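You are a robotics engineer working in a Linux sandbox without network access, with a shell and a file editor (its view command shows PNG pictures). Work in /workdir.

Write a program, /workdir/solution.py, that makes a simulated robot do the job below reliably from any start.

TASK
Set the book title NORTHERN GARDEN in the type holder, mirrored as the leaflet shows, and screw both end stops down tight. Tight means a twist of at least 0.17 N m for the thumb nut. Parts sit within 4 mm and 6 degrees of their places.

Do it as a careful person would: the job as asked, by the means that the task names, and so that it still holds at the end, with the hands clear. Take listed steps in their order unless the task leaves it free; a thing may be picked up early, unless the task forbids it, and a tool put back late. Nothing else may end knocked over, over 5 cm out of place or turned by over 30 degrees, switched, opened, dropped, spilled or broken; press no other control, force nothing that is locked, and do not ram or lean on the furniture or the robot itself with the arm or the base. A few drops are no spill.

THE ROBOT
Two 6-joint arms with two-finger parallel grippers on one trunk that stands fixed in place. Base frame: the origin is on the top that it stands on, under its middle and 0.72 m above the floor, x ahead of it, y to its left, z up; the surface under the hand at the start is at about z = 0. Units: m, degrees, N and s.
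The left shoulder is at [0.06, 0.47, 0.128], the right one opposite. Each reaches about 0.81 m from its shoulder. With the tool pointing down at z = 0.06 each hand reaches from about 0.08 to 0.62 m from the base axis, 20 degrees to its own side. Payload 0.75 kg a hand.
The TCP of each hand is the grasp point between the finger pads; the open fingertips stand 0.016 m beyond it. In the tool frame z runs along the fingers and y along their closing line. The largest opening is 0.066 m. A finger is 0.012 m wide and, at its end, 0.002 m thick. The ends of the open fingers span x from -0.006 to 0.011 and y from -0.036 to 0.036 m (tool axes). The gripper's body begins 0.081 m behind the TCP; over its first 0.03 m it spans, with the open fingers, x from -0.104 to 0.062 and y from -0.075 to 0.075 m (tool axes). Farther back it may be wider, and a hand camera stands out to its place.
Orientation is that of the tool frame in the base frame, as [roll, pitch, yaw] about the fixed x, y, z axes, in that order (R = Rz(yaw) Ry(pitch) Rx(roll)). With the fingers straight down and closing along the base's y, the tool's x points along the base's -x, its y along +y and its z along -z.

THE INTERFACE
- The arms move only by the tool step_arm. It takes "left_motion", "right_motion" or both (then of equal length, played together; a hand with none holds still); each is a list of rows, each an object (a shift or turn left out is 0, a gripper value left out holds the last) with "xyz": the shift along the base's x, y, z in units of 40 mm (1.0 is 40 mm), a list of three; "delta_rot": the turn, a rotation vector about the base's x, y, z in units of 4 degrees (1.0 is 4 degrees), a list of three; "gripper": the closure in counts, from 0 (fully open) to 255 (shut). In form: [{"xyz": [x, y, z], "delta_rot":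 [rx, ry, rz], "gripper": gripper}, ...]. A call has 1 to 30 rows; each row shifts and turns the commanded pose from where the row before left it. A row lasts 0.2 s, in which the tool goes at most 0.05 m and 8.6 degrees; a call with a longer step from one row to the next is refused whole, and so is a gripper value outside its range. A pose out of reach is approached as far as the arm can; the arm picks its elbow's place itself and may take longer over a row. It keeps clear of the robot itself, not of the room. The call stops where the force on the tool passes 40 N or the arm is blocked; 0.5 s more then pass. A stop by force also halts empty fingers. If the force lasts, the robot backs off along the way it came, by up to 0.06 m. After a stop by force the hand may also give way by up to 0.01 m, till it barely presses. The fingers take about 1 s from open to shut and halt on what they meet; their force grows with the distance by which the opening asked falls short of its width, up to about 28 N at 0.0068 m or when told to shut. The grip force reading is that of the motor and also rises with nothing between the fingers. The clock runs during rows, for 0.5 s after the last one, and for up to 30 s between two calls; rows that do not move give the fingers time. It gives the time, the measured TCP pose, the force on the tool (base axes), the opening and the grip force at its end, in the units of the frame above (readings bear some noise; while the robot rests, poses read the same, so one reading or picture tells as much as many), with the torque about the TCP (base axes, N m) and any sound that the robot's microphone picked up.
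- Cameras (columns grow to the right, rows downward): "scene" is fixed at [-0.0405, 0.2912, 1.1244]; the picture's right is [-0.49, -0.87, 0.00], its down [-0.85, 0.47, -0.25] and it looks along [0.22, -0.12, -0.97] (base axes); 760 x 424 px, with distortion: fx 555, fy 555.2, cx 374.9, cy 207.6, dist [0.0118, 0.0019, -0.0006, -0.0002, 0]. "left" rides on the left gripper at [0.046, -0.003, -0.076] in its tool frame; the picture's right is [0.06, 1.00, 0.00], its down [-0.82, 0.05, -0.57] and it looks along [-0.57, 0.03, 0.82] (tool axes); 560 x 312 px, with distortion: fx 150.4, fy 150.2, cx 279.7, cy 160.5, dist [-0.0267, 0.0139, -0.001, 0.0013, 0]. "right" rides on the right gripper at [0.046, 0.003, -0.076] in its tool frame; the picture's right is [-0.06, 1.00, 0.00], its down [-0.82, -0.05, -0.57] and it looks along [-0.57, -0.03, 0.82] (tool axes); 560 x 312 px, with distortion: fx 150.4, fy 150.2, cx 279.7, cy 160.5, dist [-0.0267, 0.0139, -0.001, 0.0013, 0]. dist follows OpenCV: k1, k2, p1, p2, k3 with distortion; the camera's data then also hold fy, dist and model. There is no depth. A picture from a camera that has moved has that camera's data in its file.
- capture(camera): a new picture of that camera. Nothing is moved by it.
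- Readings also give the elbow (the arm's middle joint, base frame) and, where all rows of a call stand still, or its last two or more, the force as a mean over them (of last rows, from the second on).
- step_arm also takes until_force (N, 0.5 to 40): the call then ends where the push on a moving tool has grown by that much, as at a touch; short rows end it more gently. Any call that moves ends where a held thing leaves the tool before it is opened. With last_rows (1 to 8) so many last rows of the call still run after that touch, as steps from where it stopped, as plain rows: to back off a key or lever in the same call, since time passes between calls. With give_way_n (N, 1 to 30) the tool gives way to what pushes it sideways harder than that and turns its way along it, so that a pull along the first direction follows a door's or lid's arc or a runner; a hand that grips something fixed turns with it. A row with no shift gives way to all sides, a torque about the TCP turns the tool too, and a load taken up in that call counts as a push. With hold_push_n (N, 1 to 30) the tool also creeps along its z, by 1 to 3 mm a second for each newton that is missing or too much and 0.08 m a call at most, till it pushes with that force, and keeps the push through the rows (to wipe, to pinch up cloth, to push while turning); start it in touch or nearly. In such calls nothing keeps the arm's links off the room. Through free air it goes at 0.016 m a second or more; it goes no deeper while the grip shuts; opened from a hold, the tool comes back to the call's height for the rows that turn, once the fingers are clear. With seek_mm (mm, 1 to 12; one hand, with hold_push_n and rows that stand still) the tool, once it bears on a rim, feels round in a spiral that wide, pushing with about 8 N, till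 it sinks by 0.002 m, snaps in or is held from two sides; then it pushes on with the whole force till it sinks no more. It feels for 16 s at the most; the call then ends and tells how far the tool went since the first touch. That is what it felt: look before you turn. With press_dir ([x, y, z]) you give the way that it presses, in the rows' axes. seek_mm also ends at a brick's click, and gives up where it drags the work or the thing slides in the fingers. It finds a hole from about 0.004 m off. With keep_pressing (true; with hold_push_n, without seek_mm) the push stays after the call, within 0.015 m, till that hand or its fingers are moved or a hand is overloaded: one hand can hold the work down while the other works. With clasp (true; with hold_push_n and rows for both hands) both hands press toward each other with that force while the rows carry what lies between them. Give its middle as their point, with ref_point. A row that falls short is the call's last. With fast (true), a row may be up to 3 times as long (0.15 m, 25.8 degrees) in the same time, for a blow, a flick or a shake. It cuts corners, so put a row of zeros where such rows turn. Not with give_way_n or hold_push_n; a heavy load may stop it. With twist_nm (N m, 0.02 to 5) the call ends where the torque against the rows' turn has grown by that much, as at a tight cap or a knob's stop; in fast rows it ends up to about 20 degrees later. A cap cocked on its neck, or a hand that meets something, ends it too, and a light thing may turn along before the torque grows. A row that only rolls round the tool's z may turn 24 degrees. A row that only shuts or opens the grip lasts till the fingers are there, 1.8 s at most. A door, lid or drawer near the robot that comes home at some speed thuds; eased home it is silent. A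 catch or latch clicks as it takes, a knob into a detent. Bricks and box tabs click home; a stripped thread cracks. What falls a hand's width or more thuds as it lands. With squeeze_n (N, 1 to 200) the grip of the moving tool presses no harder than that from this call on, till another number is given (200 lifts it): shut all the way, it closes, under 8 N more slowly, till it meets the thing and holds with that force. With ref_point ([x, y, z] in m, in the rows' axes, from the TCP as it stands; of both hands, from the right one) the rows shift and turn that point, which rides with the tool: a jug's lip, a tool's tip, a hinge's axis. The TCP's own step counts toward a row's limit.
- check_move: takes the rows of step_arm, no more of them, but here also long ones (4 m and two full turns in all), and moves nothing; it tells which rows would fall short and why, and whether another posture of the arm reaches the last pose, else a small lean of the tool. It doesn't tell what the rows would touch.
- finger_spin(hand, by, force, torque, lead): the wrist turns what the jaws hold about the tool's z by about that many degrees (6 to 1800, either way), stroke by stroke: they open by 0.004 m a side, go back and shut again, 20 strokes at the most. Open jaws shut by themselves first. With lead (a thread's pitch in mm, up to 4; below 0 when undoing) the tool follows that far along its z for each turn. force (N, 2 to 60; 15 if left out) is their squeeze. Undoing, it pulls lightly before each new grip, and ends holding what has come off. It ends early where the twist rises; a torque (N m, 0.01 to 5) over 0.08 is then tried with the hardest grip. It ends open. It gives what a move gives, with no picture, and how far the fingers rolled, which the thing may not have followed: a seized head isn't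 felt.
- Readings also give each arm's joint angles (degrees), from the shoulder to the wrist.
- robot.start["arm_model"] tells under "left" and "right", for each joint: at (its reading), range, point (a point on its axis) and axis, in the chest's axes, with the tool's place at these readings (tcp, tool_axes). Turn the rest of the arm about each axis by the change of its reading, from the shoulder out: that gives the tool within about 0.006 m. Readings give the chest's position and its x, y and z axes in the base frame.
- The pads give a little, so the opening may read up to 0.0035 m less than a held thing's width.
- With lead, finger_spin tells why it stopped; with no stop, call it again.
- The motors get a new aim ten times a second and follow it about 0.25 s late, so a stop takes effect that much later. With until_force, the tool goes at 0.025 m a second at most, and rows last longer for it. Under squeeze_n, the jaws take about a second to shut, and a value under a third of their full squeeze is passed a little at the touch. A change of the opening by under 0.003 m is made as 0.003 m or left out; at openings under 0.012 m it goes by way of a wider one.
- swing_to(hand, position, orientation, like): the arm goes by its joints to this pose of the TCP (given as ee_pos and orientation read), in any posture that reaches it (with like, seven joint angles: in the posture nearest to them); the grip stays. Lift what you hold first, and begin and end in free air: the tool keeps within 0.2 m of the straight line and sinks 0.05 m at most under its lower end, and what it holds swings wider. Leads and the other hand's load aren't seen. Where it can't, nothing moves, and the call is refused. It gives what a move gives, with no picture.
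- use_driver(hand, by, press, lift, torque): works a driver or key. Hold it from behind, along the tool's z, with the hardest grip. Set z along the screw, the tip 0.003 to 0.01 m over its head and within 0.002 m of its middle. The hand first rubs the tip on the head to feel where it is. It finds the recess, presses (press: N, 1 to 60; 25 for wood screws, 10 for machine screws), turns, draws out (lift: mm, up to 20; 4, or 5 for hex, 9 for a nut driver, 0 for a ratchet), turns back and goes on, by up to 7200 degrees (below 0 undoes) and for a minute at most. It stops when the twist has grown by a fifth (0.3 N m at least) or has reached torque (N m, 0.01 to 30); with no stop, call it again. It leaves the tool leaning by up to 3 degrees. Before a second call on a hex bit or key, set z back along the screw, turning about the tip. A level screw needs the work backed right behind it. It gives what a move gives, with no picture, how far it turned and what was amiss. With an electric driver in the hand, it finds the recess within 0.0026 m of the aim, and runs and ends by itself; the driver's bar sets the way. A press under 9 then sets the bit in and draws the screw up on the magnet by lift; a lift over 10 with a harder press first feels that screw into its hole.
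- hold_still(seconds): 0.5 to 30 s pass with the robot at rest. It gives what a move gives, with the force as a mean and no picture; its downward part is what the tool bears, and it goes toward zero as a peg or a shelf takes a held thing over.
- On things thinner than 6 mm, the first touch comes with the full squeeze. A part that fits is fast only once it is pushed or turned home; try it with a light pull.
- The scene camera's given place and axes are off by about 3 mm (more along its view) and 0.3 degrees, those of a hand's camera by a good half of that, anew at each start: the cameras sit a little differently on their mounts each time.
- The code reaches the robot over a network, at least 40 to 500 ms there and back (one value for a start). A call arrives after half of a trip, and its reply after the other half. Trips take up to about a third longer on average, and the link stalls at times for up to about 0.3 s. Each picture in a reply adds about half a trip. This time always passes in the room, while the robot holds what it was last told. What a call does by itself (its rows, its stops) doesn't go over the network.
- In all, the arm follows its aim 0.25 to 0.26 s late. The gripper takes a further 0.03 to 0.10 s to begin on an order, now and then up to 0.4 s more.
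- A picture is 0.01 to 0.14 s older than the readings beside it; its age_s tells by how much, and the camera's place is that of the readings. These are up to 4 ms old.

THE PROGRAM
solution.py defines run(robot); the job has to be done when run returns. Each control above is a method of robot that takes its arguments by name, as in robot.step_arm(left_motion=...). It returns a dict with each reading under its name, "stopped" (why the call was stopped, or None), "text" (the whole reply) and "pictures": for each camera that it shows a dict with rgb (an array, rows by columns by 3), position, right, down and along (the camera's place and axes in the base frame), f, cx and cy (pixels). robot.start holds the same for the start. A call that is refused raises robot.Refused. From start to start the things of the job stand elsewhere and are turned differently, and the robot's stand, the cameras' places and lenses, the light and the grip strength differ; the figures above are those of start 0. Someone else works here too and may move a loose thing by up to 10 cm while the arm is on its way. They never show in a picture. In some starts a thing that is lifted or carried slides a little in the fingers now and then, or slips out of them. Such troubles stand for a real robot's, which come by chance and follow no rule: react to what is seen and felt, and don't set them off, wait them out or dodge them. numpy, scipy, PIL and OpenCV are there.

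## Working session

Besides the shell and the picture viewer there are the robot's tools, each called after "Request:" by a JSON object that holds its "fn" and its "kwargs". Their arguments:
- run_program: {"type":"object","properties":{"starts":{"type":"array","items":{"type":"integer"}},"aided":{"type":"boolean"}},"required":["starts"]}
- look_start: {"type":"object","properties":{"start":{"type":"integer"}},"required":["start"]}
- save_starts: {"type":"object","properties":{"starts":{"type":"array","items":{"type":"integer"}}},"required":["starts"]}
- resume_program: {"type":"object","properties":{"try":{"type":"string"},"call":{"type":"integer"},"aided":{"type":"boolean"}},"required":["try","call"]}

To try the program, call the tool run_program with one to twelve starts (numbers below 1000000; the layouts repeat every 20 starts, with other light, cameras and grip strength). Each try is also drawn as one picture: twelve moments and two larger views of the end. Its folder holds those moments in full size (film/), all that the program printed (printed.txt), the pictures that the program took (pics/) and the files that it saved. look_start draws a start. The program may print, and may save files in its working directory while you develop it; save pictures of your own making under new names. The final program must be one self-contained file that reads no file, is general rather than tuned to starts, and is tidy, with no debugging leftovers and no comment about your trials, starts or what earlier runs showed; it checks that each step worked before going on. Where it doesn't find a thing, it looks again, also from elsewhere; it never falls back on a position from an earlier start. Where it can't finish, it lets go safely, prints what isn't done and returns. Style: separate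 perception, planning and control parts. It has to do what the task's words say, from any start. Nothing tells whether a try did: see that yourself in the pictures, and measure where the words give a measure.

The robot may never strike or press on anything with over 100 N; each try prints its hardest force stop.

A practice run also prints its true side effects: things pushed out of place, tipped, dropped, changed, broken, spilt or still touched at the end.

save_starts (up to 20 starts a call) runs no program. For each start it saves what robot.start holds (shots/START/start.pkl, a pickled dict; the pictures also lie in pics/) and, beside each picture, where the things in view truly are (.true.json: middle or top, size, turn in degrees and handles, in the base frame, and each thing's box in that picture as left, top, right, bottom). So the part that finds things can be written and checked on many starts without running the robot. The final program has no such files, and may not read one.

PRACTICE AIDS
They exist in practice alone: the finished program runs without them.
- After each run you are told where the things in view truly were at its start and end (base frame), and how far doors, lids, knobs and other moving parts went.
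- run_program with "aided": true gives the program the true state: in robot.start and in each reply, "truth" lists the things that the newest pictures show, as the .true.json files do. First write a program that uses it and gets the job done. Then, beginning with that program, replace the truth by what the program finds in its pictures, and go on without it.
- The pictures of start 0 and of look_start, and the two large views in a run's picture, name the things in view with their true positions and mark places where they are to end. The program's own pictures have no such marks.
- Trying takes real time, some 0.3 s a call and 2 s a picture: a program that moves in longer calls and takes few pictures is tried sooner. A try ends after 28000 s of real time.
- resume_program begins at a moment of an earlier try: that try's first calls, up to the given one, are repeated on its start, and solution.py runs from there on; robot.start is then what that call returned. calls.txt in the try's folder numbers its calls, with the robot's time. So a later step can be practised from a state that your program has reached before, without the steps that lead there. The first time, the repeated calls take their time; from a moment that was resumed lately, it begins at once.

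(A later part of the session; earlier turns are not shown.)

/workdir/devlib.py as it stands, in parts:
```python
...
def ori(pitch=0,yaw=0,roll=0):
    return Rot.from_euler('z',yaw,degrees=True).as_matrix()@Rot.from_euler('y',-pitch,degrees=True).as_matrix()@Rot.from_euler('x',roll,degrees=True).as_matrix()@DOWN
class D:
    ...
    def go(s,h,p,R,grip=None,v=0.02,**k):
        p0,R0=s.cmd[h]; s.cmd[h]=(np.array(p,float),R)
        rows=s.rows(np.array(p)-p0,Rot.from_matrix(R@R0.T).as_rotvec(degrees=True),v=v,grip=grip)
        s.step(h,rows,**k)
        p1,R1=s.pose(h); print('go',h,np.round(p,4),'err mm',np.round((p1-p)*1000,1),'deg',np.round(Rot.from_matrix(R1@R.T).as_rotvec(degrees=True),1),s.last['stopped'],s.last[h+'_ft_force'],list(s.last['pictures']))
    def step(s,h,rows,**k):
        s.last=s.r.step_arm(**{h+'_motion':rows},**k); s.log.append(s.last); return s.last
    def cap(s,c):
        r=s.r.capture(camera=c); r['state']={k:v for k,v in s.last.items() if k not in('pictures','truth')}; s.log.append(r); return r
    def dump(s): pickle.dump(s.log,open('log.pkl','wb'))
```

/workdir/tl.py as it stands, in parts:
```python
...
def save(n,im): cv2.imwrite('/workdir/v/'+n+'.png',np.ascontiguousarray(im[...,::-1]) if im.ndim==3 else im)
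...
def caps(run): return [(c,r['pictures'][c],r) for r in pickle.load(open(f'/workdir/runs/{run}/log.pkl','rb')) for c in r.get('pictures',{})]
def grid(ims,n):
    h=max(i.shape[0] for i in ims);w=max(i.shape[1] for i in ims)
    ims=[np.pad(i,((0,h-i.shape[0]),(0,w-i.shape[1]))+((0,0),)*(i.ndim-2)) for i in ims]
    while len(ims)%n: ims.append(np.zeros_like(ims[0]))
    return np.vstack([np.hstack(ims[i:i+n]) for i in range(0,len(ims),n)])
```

View /workdir/v/a.png

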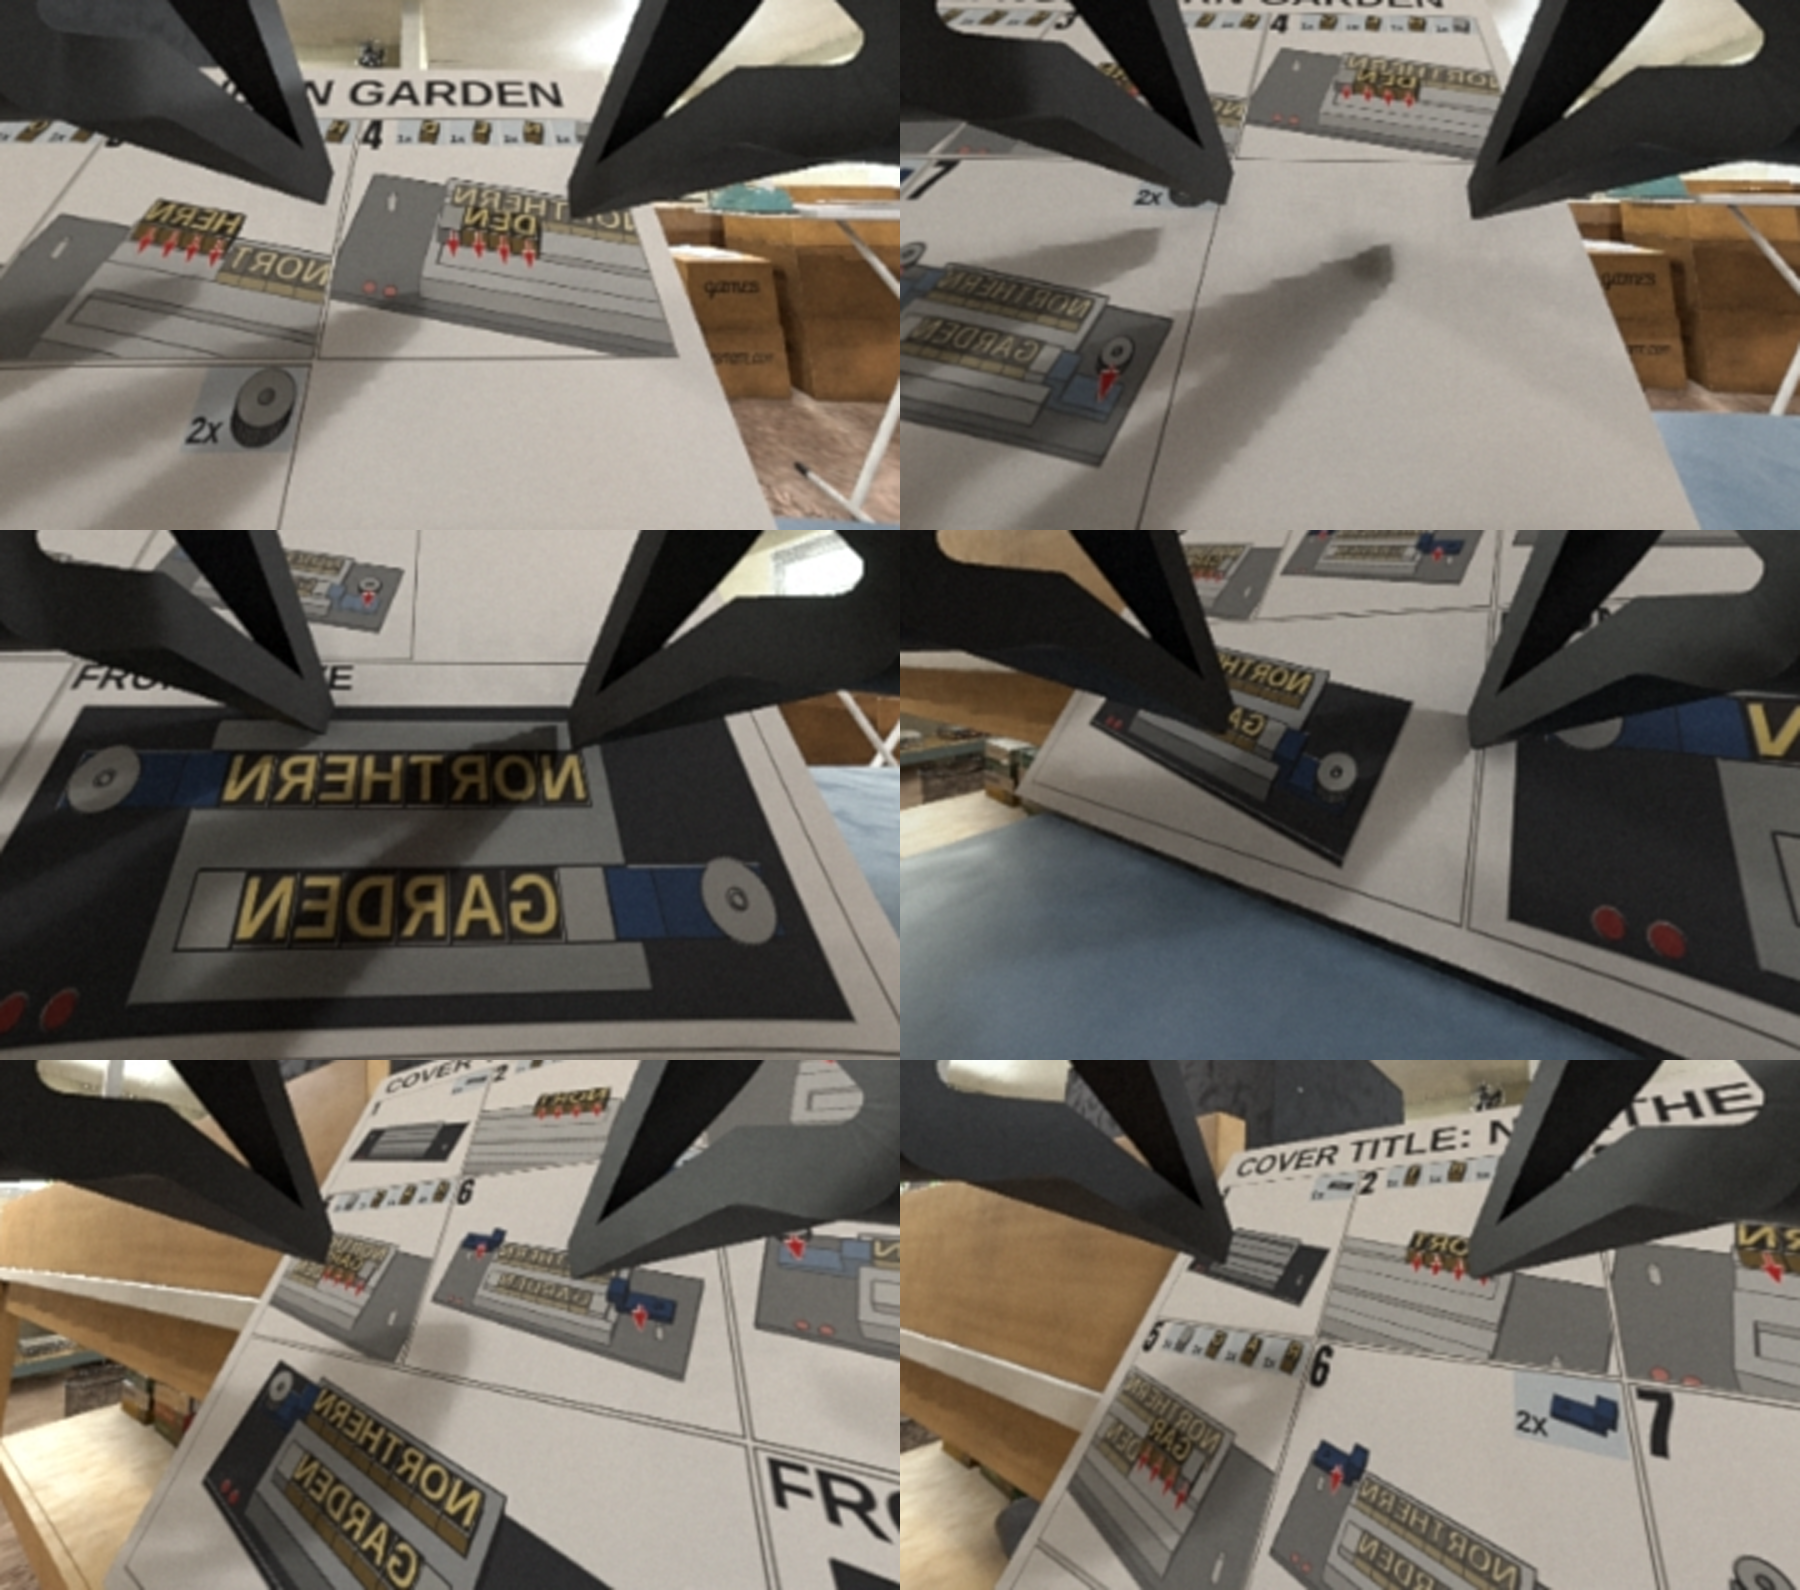

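View /workdir/v/b.png

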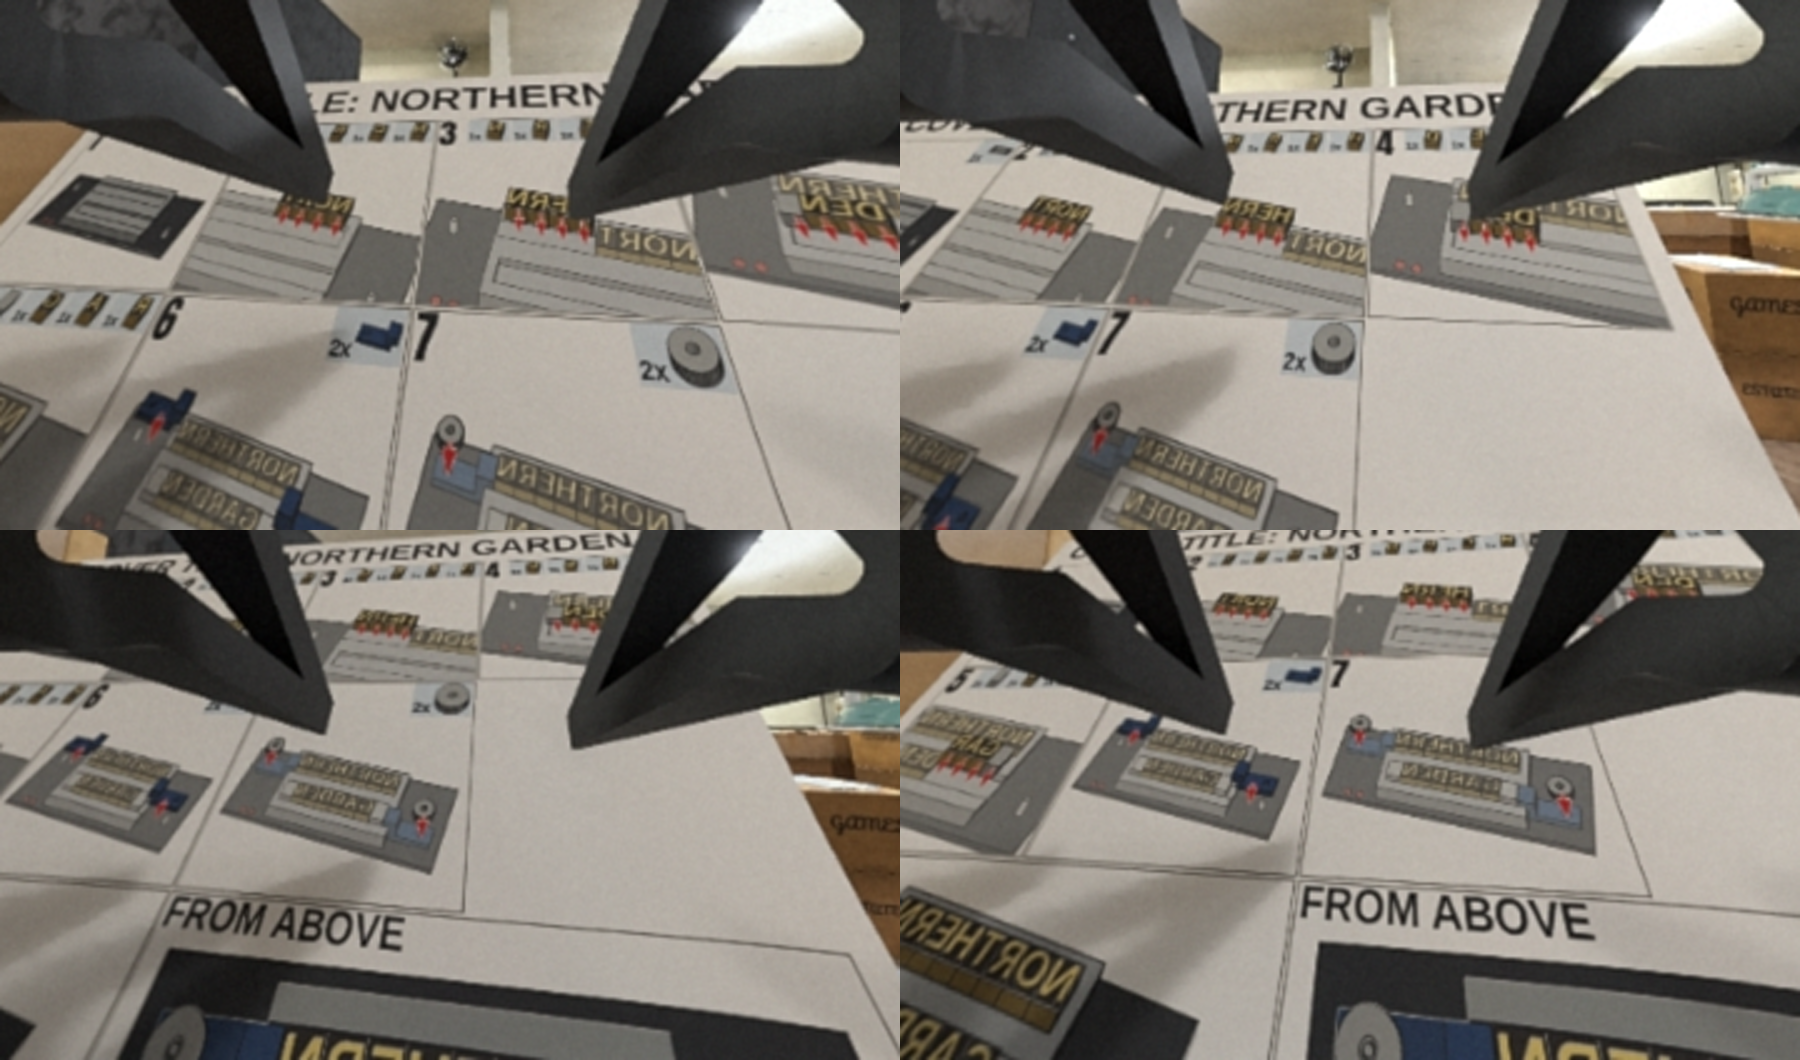

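View /workdir/v/c.png

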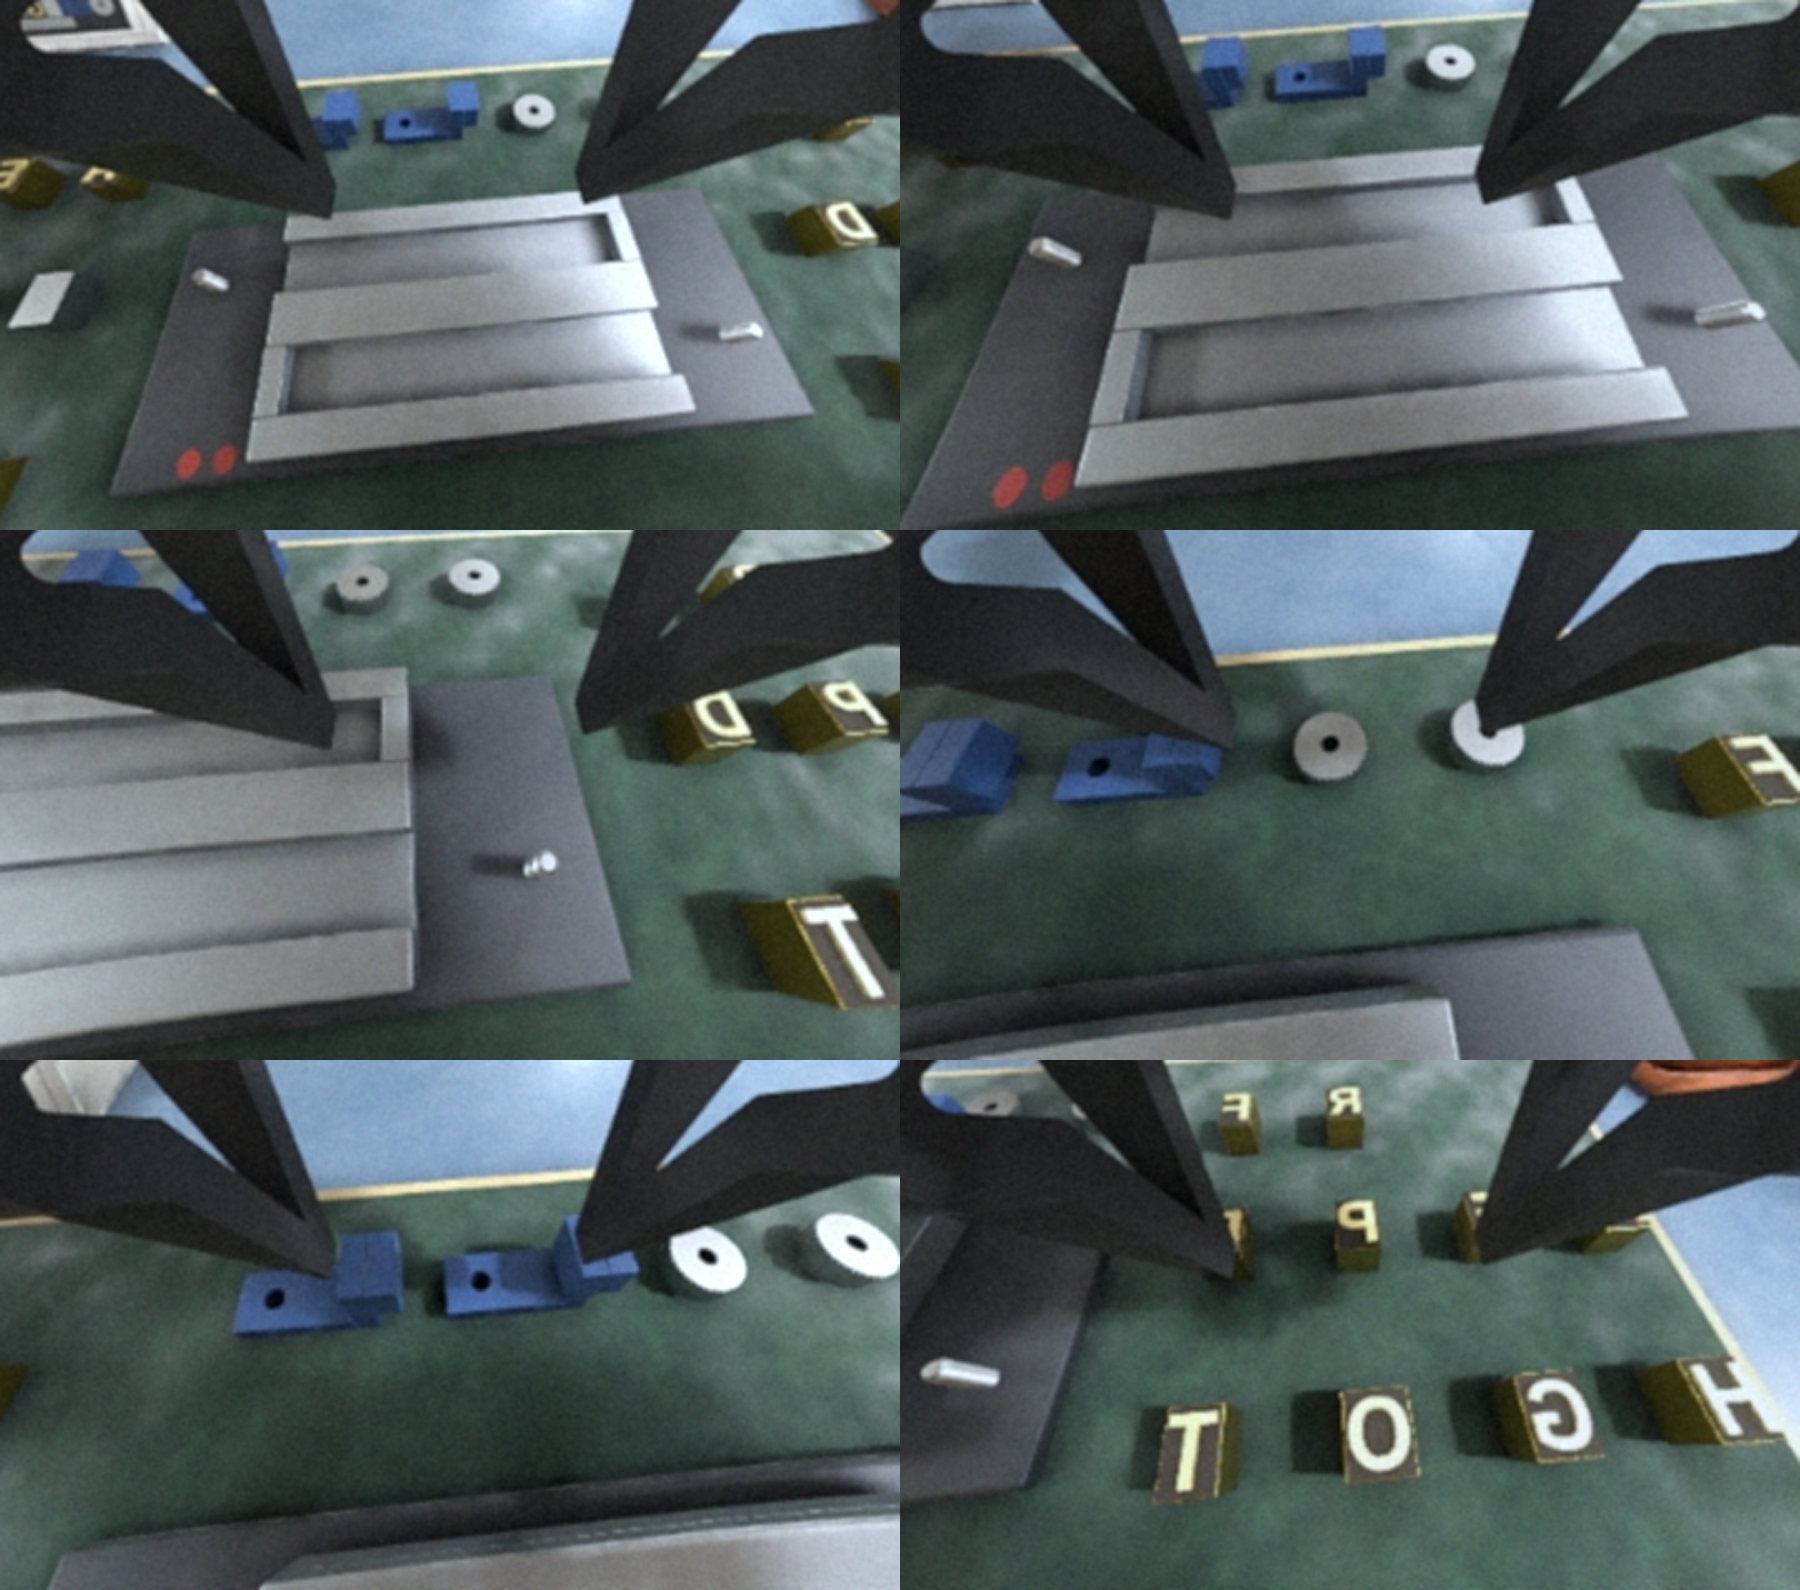

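```bash
cd /workdir; cat devlib.py > solution.py; cat >> solution.py <<'E'
def run(robot):
    d=D(robot)
    def goc(h,p,R,grip=None):
        p0,R0=d.cmd[h]
        ang=Rot.from_matrix(R@R0.T).magnitude()
        if ang>2.6:
            d.go(h,(np.array(p)+p0)/2+[0,0,0.02],ori())
        d.go(h,p,R,grip=grip); d.cap(h)
    d.go('left',[0.25,0.36,0.22],ori())
    for h,sg in (('right',-1),('left',1)):
        goc(h,[0.24,sg*0.25,0.16],ori())
        goc(h,[0.24,sg*0.25,0.09],ori())
        goc(h,[0.26,0.015,0.16],ori())
        goc(h,[0.28,0.015,0.10],ori())
        for yaw in (90,-90):
            for p in ([0.24,sg*0.3,0.075],[0.175,sg*0.22,0.075],[0.24,0.015+sg*0.1,0.085],[0.24,0.015+sg*0.03,0.075],[0.2,0.015-sg*0.04,0.075],[0.2,0.015-sg*0.11,0.085],[0.32,0.03,0.075],[0.32,-0.06,0.07]):
                goc(h,p,ori(0,yaw))
        if h=='right':
            goc(h,[0.33,0.03,0.10],ori(0,0))
            for p,pi,ya in [([0.37,0.02,0.055],25,0),([0.37,-0.06,0.055],25,0),([0.30,0.04,0.08],35,0),([0.30,-0.07,0.08],35,0),([0.21,0.0,0.075],35,90),([0.32,0.04,0.075],35,90),([0.24,0.1,0.075],35,90)]:
                goc(h,p,ori(pi,ya))
        goc(h,[0.42,sg*0.02-0.05,0.09],ori(0,0))
        for g in (60,120,170,210,255):
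            d.step(h,[dict(gripper=g)]); d.cap(h); print(g,d.last[h+'_grip_width'],d.last[h+'_finger_force'])
        d.go(h,[0.25,sg*0.36,0.22],ori(),grip=0)
    d.dump()
E
```

```text
(no output)
```

Request:
{"fn": "run_program", "kwargs": {"starts": [0,3]}}

```text
start 0: the program ran to its end; ended at 143 s after 125 calls; force stops 0; side effects: none; picture: runs/005_start0/film.png
truly, at the start (base frame, m): type holder middle [0.22, 0.015, 0.024], turned -90.0 degrees; brass letter middle [0.175, 0.2, 0.02], turned -90.0 degrees; brass letter middle [0.175, -0.22, 0.02], turned -90.0 degrees; brass letter middle [0.175, 0.35, 0.02], turned -90.0 degrees; brass letter middle [0.175, -0.17, 0.02], turned -90.0 degrees; brass letter middle [0.175, -0.32, 0.02], turned -90.0 degrees; brass letter middle [0.305, 0.25, 0.02], turned -90.0 degrees; brass letter middle [0.24, 0.3, 0.02], turned -90.0 degrees; brass letter middle [0.24, 0.35, 0.02], turned -90.0 degrees; blank spacer middle [0.24, 0.2, 0.018], turned -90.0 degrees; brass letter middle [0.175, -0.27, 0.02], turned -90.0 degrees; brass letter middle [0.305, 0.2, 0.02], turned -90.0 degrees; brass letter middle [0.305, -0.22, 0.02], turned -90.0 degrees; brass letter middle [0.24, -0.17, 0.02], turned -90.0 degrees; brass letter middle [0.24, -0.27, 0.02], turned -90.0 degrees; brass letter middle [0.24, -0.32, 0.02], turned -90.0 degrees
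truly, at the end (base frame, m): type holder middle [0.22, 0.015, 0.024], turned -90.0 degrees; brass letter middle [0.175, 0.2, 0.02], turned -90.0 degrees; brass letter middle [0.175, -0.22, 0.02], turned -90.0 degrees; brass letter middle [0.175, -0.17, 0.02], turned -90.0 degrees; brass letter middle [0.175, -0.32, 0.02], turned -90.0 degrees; brass letter middle [0.305, 0.25, 0.02], turned -90.0 degrees; blank spacer middle [0.24, 0.2, 0.018], turned -90.0 degrees; brass letter middle [0.175, -0.27, 0.02], turned -90.0 degrees; brass letter middle [0.305, 0.2, 0.02], turned -90.0 degrees; brass letter middle [0.305, -0.22, 0.02], turned -90.0 degrees; brass letter middle [0.24, -0.17, 0.02], turned -90.0 degrees; brass letter middle [0.24, -0.27, 0.02], turned -90.0 degrees; brass letter middle [0.24, -0.32, 0.02], turned -90.0 degrees; blank spacer middle [0.175, 0.3, 0.018], turned -90.0 degrees; end stop middle [0.328, 0.094, 0.024], turned -90.0 degrees; end stop middle [0.329, 0.02, 0.024], turned -78.0 degrees
[]
60 0.0501 0.0
120 0.035 0.0
170 0.022 0.0
210 0.012 0.0
255 0.0 21.7
go right [ 0.25 -0.36  0.22] err mm [  3.6 -27.5   1.4] deg [ 0.7 -0.3  0.1] None [3.0, 1.8, 2.3] []
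go left [0.24 0.25 0.16] err mm [-1.7  5.2  3. ] deg [-0.2  0.2  0. ] None [-1.9, 3.8, -1.7] []
go left [0.24 0.25 0.09] err mm [0.4 1.3 7.7] deg [-0.8 -0.3 -0. ] None [1.2, 0.0, 1.9] []
go left [0.26  0.015 0.16 ] err mm [ 0.4  4.7 -1.9] deg [-0.1  0.  -0. ] None [-3.0, 6.9, -2.1] []
go left [0.28  0.015 0.1  ] err mm [-1.4  1.4  4.5] deg [-0.4 -0.2  0.1] None [0.1, -1.0, 2.6] []
go left [0.24  0.3   0.075] err mm [ 0.4 -0.5  0.5] deg [ 1.7  0.2 -0.5] None [3.7, -3.6, -0.4] []
go left [0.175 0.22  0.075] err mm [-2.3  4.1  3.6] deg [ 1.1 -0.6  0.1] None [-1.7, 3.4, -0.9] []
go left [0.24  0.115 0.085] err mm [-2.4  2.7  1.4] deg [ 1.3 -0.6  0.1] None [-3.2, 3.9, -1.2] []
go left [0.24  0.045 0.075] err mm [0.7 4.6 1.2] deg [ 1.4 -0.6 -0. ] None [-1.6, 5.4, -0.7] []
go left [ 0.2   -0.025  0.075] err mm [ 0.5  5.8 -0.9] deg [ 1.5 -0.7 -0. ] None [-1.0, 7.2, -2.2] []
go left [ 0.2   -0.095  0.085] err mm [ 2.2  4.5 -4.1] deg [ 1.6 -0.7 -0. ] None [-2.4, 10.1, -1.3] []
go left [0.32  0.03  0.075] err mm [ -3.6   3.7 -18. ] deg [3.1 0.5 0.1] None [4.1, -7.1, -0.2] []
go left [ 0.32 -0.06  0.07] err mm [-0.3  4.8  0.1] deg [ 1.2 -0.6 -0. ] None [-1.2, 3.1, 1.1] []
go left [0.28   0.12   0.0925] err mm [-1.6  1.9 -9.9] deg [1.3 0.6 0.4] None [3.9, -6.7, 0.1] []
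go left [0.24  0.3   0.075] err mm [0.  2.4 1.2] deg [0.4 1.8 0.2] None [2.9, -4.5, 0.1] []
go left [0.175 0.22  0.075] err mm [-1.2  9.2  3.6] deg [0.1 1.2 0.2] None [-1.0, 4.3, 0.5] []
go left [0.24  0.115 0.085] err mm [-2.5  8.1  0. ] deg [-0.   1.1  0.2] None [-2.9, 4.7, -0.6] []
go left [0.24  0.045 0.075] err mm [-1.   7.1 -0.3] deg [0.1 1.1 0.1] None [-2.2, 5.0, -0.3] []
go left [ 0.2   -0.025  0.075] err mm [ 0.5  5.5 -2.5] deg [0.2 1.1 0. ] None [-3.0, 6.5, -1.8] []
go left [ 0.2   -0.095  0.085] err mm [ 1.2  4.3 -3. ] deg [0.3 1.1 0. ] None [-2.7, 9.5, -2.8] []
go left [0.32  0.03  0.075] err mm [ -1.8   3.6 -17.8] deg [1.9 2.2 0.2] None [3.1, -7.3, -0.9] []
go left [ 0.32 -0.06  0.07] err mm [-0.9  6.2 -4.2] deg [0.7 1.4 0. ] None [-2.7, 6.5, -0.3] []
go left [ 0.42 -0.03  0.09] err mm [-86.5 -19.1 -19.6] deg [ -0.6   1.  -75.5] None [-1.3, 2.8, -0.2] []
60 0.0501 0.1
120 0.035 0.0
170 0.022 0.1
210 0.012 0.0
255 0.0 21.6
go left [0.25 0.36 0.22] err mm [-83.1 -21.6 -11.7] deg [ -0.9   0.6 -75.1] None [1.5, -2.9, 0.7] []

start 3: the program ran to its end; ended at 159 s after 125 calls; force stops 0; side effects: none; picture: runs/005_start3/film.png
truly, at the start (base frame, m): type holder middle [0.22, 0.015, 0.024], turned -90.0 degrees; brass letter middle [0.175, 0.2, 0.02], turned -90.0 degrees; brass letter middle [0.175, -0.22, 0.02], turned -90.0 degrees; brass letter middle [0.175, 0.35, 0.02], turned -90.0 degrees; brass letter middle [0.175, -0.17, 0.02], turned -90.0 degrees; brass letter middle [0.175, -0.32, 0.02], turned -90.0 degrees; brass letter middle [0.305, 0.25, 0.02], turned -90.0 degrees; brass letter middle [0.24, 0.3, 0.02], turned -90.0 degrees; brass letter middle [0.24, 0.35, 0.02], turned -90.0 degrees; blank spacer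 middle [0.24, 0.2, 0.018], turned -90.0 degrees; brass letter middle [0.175, -0.27, 0.02], turned -90.0 degrees; brass letter middle [0.305, 0.2, 0.02], turned -90.0 degrees; brass letter middle [0.305, -0.22, 0.02], turned -90.0 degrees; brass letter middle [0.24, -0.17, 0.02], turned -90.0 degrees; brass letter middle [0.24, -0.27, 0.02], turned -90.0 degrees; brass letter middle [0.24, -0.32, 0.02], turned -90.0 degrees
truly, at the end (base frame, m): type holder middle [0.352, -0.198, 0.023], turned -139.0 degrees; brass letter middle [0.175, 0.2, 0.02], turned -90.0 degrees; brass letter middle [0.175, -0.22, 0.02], turned -90.0 degrees; brass letter middle [0.175, 0.35, 0.02], turned -90.0 degrees; brass letter middle [0.175, -0.17, 0.02], turned -90.0 degrees; brass letter middle [0.175, -0.32, 0.02], turned -90.0 degrees; brass letter middle [0.305, 0.25, 0.02], turned -90.0 degrees; brass letter middle [0.24, 0.3, 0.02], turned -90.0 degrees; brass letter middle [0.24, 0.35, 0.02], turned -90.0 degrees; blank spacer middle [0.24, 0.2, 0.018], turned -90.0 degrees; brass letter middle [0.175, -0.27, 0.02], turned -90.0 degrees; brass letter middle [0.305, 0.2, 0.02], turned -90.0 degrees; brass letter middle [0.34, -0.285, 0.02], turned -49.0 degrees; brass letter middle [0.205, -0.227, 0.02], turned -155.0 degrees; brass letter middle [0.232, -0.282, 0.02], turned -122.0 degrees; brass letter middle [0.24, -0.32, 0.02], turned -90.0 degrees
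1.6] []
60 0.0499 0.0
120 0.035 0.0
170 0.0221 0.0
210 0.012 0.0
255 0.0 25.9
go right [ 0.25 -0.36  0.22] err mm [  5.4 -25.7   2.8] deg [ 0.5 -0.3  0.1] None [5.2, 2.4, 2.7] []
go left [0.24 0.25 0.16] err mm [-1.8  5.7  4.9] deg [-0.3 -0.1 -0. ] None [-2.3, 3.7, -2.2] []
go left [0.24 0.25 0.09] err mm [0.9 1.3 9.3] deg [-1.  -0.7 -0. ] None [0.4, -0.4, 2.7] []
go left [0.26  0.015 0.16 ] err mm [-1.1  4.6  1.4] deg [-0.2 -0.3 -0. ] None [-3.5, 8.2, -2.6] []
go left [0.28  0.015 0.1  ] err mm [-2.5  0.2  6.6] deg [-0.6 -0.6 -0. ] None [-0.3, -1.3, 2.3] []
go left [0.24  0.3   0.075] err mm [-0.5 -0.5  2.2] deg [ 1.7  0.1 -0.5] None [4.4, -4.4, -1.8] []
go left [0.175 0.22  0.075] err mm [0.2 5.4 4.3] deg [ 1.4 -0.7 -0. ] None [-0.9, 4.4, -1.0] []
go left [0.24  0.115 0.085] err mm [-2.   4.1  3. ] deg [ 1.5 -0.7 -0.1] None [-2.9, 5.9, -0.4] []
go left [0.24  0.045 0.075] err mm [0.8 5.5 2.6] deg [ 1.7 -0.6 -0.1] None [-2.3, 7.2, -0.2] []
go left [ 0.2   -0.025  0.075] err mm [1.4 4.8 1.1] deg [ 1.7 -0.7 -0. ] None [-2.1, 8.5, -0.2] []
go left [ 0.2   -0.095  0.085] err mm [2.1 3.4 1.9] deg [ 1.3 -0.7  0.1] None [-2.6, 7.4, -1.7] []
go left [0.32  0.03  0.075] err mm [ -2.6   2.  -15.5] deg [3.1 0.7 0.1] None [5.1, -9.6, -0.3] []
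go left [ 0.32 -0.06  0.07] err mm [1.3 6.4 1.8] deg [ 1.2 -0.5 -0. ] None [-3.6, 6.1, 0.1] []
go left [0.28   0.12   0.0925] err mm [-0.7  4.3 -6.6] deg [0.9 0.6 0.3] None [3.2, -6.5, -0.2] []
go left [0.24  0.3   0.075] err mm [-0.5  5.   2.8] deg [0.2 2.1 0.3] None [3.4, -4.2, -0.5] []
go left [0.175 0.22  0.075] err mm [ 0.3 10.5  5. ] deg [0.2 1.3 0.1] None [-1.4, 2.9, -0.3] []
go left [0.24  0.115 0.085] err mm [-1.9  8.2  3.5] deg [ 0.   1.3 -0. ] None [-2.5, 5.1, -0.4] []
go left [0.24  0.045 0.075] err mm [1.1 9.4 2.2] deg [ 0.   1.3 -0. ] None [-1.8, 5.8, -0.6] []
go left [ 0.2   -0.025  0.075] err mm [1.8 9.  0.9] deg [0.2 1.2 0. ] None [-1.3, 7.7, -0.5] []
go left [ 0.2   -0.095  0.085] err mm [ 1.5  9.1 -1.5] deg [0.7 1.3 0. ] None [-3.7, 11.9, -2.3] []
go left [0.32  0.03  0.075] err mm [ -1.5   6.  -15.7] deg [1.8 2.5 0.1] None [6.1, -7.5, -0.7] []
go left [ 0.32 -0.06  0.07] err mm [1.7 6.7 3.2] deg [-0.2  1.2 -0. ] None [-3.8, 7.9, -1.2] []
go left [ 0.42 -0.03  0.09] err mm [-84.2 -15.  -27.1] deg [ -0.2   2.3 -72.7] None [0.2, -1.2, -0.4] []
60 0.0499 0.0
120 0.035 0.0
170 0.0221 0.1
210 0.012 0.2
255 0.0 26.1
go left [0.25 0.36 0.22] err mm [-79.2 -19.4 -10. ] deg [ -1.2   0.6 -72.6] None [1.7, -3.2, 2.1] []
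```

```bash
cd /workdir; head -42 runs/005_start3/printed.txt | cut -c1-150; echo; sed -n 17,36p runs/005_start0/printed.txt | cut -c1-150; python3 - <<'E'
from tl import *
C=caps('005_start3')
ims=[]
for i,(c,p,r) in enumerate(C[:30]):
    im=p['rgb'][::-1,::-1][90:,90:470].copy(); cv2.putText(im,str(i),(5,20),0,.7,(255,255,0),2); ims.append(im)
save('a',grid(ims,5))
E
```

```text
go left [0.25 0.36 0.22] err mm [ 2.1 -1.5  3.4] deg [-0.2 -0.   0.2] None [3.3, -2.2, 1.5] []
go right [ 0.24 -0.25  0.16] err mm [0.6 1.2 3.3] deg [-0.5  0.3  0. ] None [2.5, 4.8, 2.2] []
go right [ 0.24 -0.25  0.09] err mm [-0.9  0.  11.7] deg [ 0.8 -0.8  0.1] None [0.1, 0.0, 3.2] []
go right [0.26  0.015 0.16 ] err mm [-0.7 -2.4  2.9] deg [ 0.1 -0.3  0.1] None [-2.7, -6.5, -2.3] []
go right [0.28  0.015 0.1  ] err mm [-2.3 -0.9  7.9] deg [ 0.6 -0.6  0.1] None [0.4, 2.9, 2.2] []
go right [ 0.24  -0.3    0.075] err mm [-1.1  0.9  3.8] deg [-0.3  2.1  0.1] None [4.4, 5.3, -0.8] []
go right [ 0.175 -0.22   0.075] err mm [-1.5 -7.1  5.9] deg [-0.1  1.6 -0.1] None [-2.0, -4.9, -0.4] []
go right [ 0.24  -0.085  0.085] err mm [-1.5 -4.9  4.9] deg [0.2 1.5 0.1] None [-2.2, -5.6, -0.1] []
go right [ 0.24  -0.015  0.075] err mm [-0.3 -5.4  4.4] deg [0.  1.5 0. ] None [-2.6, -7.8, -1.0] []
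go right [0.2   0.055 0.075] err mm [ 1.1 -4.4  2.4] deg [-0.1  1.4 -0. ] None [-2.5, -10.1, -1.3] []
go right [0.2   0.125 0.085] err mm [  1.  -27.6   0.6] deg [0.3 1.3 0. ] None [-1.3, -4.3, 1.1] []
go right [0.32  0.03  0.075] err mm [-13.9 -22.4 -19.1] deg [-1.2  3.3  1. ] None [1.8, 11.5, -0.3] []
go right [ 0.32 -0.06  0.07] err mm [-15.2 -19.  -12.7] deg [-0.7  3.4  1.4] None [-1.8, 11.0, 0.6] []
go right [ 0.28   -0.18    0.0925] err mm [ -0.7 -27.8  -4.6] deg [-0.3  0.6  0.5] None [4.4, 5.0, 0.6] []
go right [ 0.24  -0.3    0.075] err mm [ -0.1 -28.1   1. ] deg [-1.6  0.1  0.8] None [4.1, 4.4, -0.6] []
go right [ 0.175 -0.22   0.075] err mm [ -0.5 -34.1   2.7] deg [-1.2 -0.5  0.1] None [-1.4, -4.5, -1.6] []
go right [ 0.24  -0.085  0.085] err mm [ -0.5 -33.3   0.9] deg [-1.4 -0.8  0.1] None [-2.4, -5.1, -1.5] []
go right [ 0.24  -0.015  0.075] err mm [  0.1 -32.8   1.1] deg [-1.6 -0.8  0.2] None [-2.6, -6.9, -1.4] []
go right [0.2   0.055 0.075] err mm [  1.3 -32.2   0.3] deg [-1.7 -0.9  0.2] None [-3.4, -7.9, -2.0] []
go right [0.2   0.125 0.085] err mm [  2.  -31.1   0.7] deg [-1.3 -1.1  0.1] None [-1.0, -3.7, 0.7] []
go right [0.32  0.03  0.075] err mm [-11.7 -23.6 -18.8] deg [-2.8  0.7  1.7] None [3.5, 15.8, 0.3] []
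go right [ 0.32 -0.06  0.07] err mm [ -2.6 -27.9 -12.5] deg [-2.9  0.4  0.4] None [4.8, 7.6, -1.3] []
go right [0.33 0.03 0.1 ] err mm [  1.7 -31.9  -1. ] deg [ 0.2 -0.5 -0.3] None [-4.7, -10.5, -2.1] []
go right [0.37  0.02  0.055] err mm [ -7.7 -26.6 -10.7] deg [-0.2  0.9  0.6] None [-2.8, 7.8, 7.2] []
go right [ 0.37  -0.06   0.055] err mm [ -6.4 -21.4 -10.9] deg [-0.4  0.6  1.6] None [3.9, 14.7, -0.9] []
go right [0.3  0.04 0.08] err mm [  0.9 -32.7  -0.4] deg [ 0.1 -0.1  0.8] None [-2.5, -7.7, -0.2] []
go right [ 0.3  -0.07  0.08] err mm [ -1.3 -29.3 -10.4] deg [-1.2  0.2  0.7] None [0.8, 6.6, -0.6] []
go right [0.21  0.    0.075] err mm [ -1.4 -31.6   1.1] deg [0.1 0.8 0.6] None [-3.1, -5.4, -0.3] []
go right [0.32  0.04  0.075] err mm [ -2.7 -30.7  -0.4] deg [0.2 1.3 0.6] None [-4.6, -5.3, -1.2] []
go right [0.24  0.1   0.075] err mm [ -0.9 -33.4  -2.5] deg [-0.3  1.3  0.8] None [-2.4, -6.6, 1.0] []
go right [ 0.42 -0.07  0.09] err mm [ -2.  -29.2   0.6] deg [ 0.4 -0.2  0.3] None [-6.4, -6.5, -1.6] []
60 0.0499 0.0
120 0.035 0.0
170 0.0221 0.0
210 0.012 0.0
255 0.0 25.9
go right [ 0.25 -0.36  0.22] err mm [  5.4 -25.7   2.8] deg [ 0.5 -0.3  0.1] None [5.2, 2.4, 2.7] []
go left [0.24 0.25 0.16] err mm [-1.8  5.7  4.9] deg [-0.3 -0.1 -0. ] None [-2.3, 3.7, -2.2] []
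go left [0.24 0.25 0.09] err mm [0.9 1.3 9.3] deg [-1.  -0.7 -0. ] None [0.4, -0.4, 2.7] []
go left [0.26  0.015 0.16 ] err mm [-1.1  4.6  1.4] deg [-0.2 -0.3 -0. ] None [-3.5, 8.2, -2.6] []
go left [0.28  0.015 0.1  ] err mm [-2.5  0.2  6.6] deg [-0.6 -0.6 -0. ] None [-0.3, -1.3, 2.3] []
go left [0.24  0.3   0.075] err mm [-0.5 -0.5  2.2] deg [ 1.7  0.1 -0.5] None [4.4, -4.4, -1.8] []

go right [ 0.24  -0.085  0.085] err mm [ -0.9 -30.4   0.7] deg [-1.5 -0.8  0. ] None [-2.3, -4.1, 0.3] []
go right [ 0.24  -0.015  0.075] err mm [  0.8 -33.3   1. ] deg [-1.6 -0.8  0. ] None [-1.8, -5.9, -0.2] []
go right [0.2   0.055 0.075] err mm [ -0.2 -31.6   0. ] deg [-1.7 -0.8  0. ] None [-1.7, -7.4, -0.9] []
go right [0.2   0.125 0.085] err mm [ -0.3 -32.7  -1.1] deg [-1.8 -0.9  0. ] None [-1.5, -6.1, 0.2] []
go right [0.32  0.03  0.075] err mm [ -3.9 -31.7 -22. ] deg [-3.5  0.5 -0. ] None [4.5, 9.1, 0.1] []
go right [ 0.32 -0.06  0.07] err mm [ -2.6 -30.  -13.4] deg [-3.   0.5 -0.1] None [4.2, 6.4, -0.5] []
go right [0.33 0.03 0.1 ] err mm [  1.3 -32.7  -0.3] deg [-0.1 -0.5 -0.4] None [-5.2, -8.9, -1.9] []
go right [0.37  0.02  0.055] err mm [ -0.8 -33.1 -19.5] deg [-1.6  1.2  0.3] None [3.7, 6.8, -1.4] []
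go right [ 0.37  -0.06   0.055] err mm [ -3.  -31.8 -14.5] deg [-1.4  0.6  0.6] None [3.9, 5.3, -1.4] []
go right [0.3  0.04 0.08] err mm [ -0.5 -34.8  -0.6] deg [ 0.  -0.   0.8] None [-1.5, -7.2, 0.0] []
go right [ 0.3  -0.07  0.08] err mm [ -1.8 -29.8 -10.6] deg [-1.2  0.2  0.6] None [1.4, 5.9, -0.6] []
go right [0.21  0.    0.075] err mm [ -1.7 -32.6   0.4] deg [0.  0.7 0.5] None [-1.4, -4.2, 0.0] []
go right [0.32  0.04  0.075] err mm [ -3.5 -30.5  -1.6] deg [0.  1.1 0.4] None [-4.5, -5.0, 0.7] []
go right [0.24  0.1   0.075] err mm [ -0.1 -34.6  -3.7] deg [-0.4  1.2  0.6] None [-1.5, -5.5, 0.0] []
go right [ 0.42 -0.07  0.09] err mm [ -3.3 -29.4  -1.7] deg [ 0.5 -0.2  0.4] None [-5.9, -5.8, -1.8] []
60 0.0501 0.0
120 0.035 0.0
170 0.022 0.0
210 0.012 0.0
255 0.0 21.7
```

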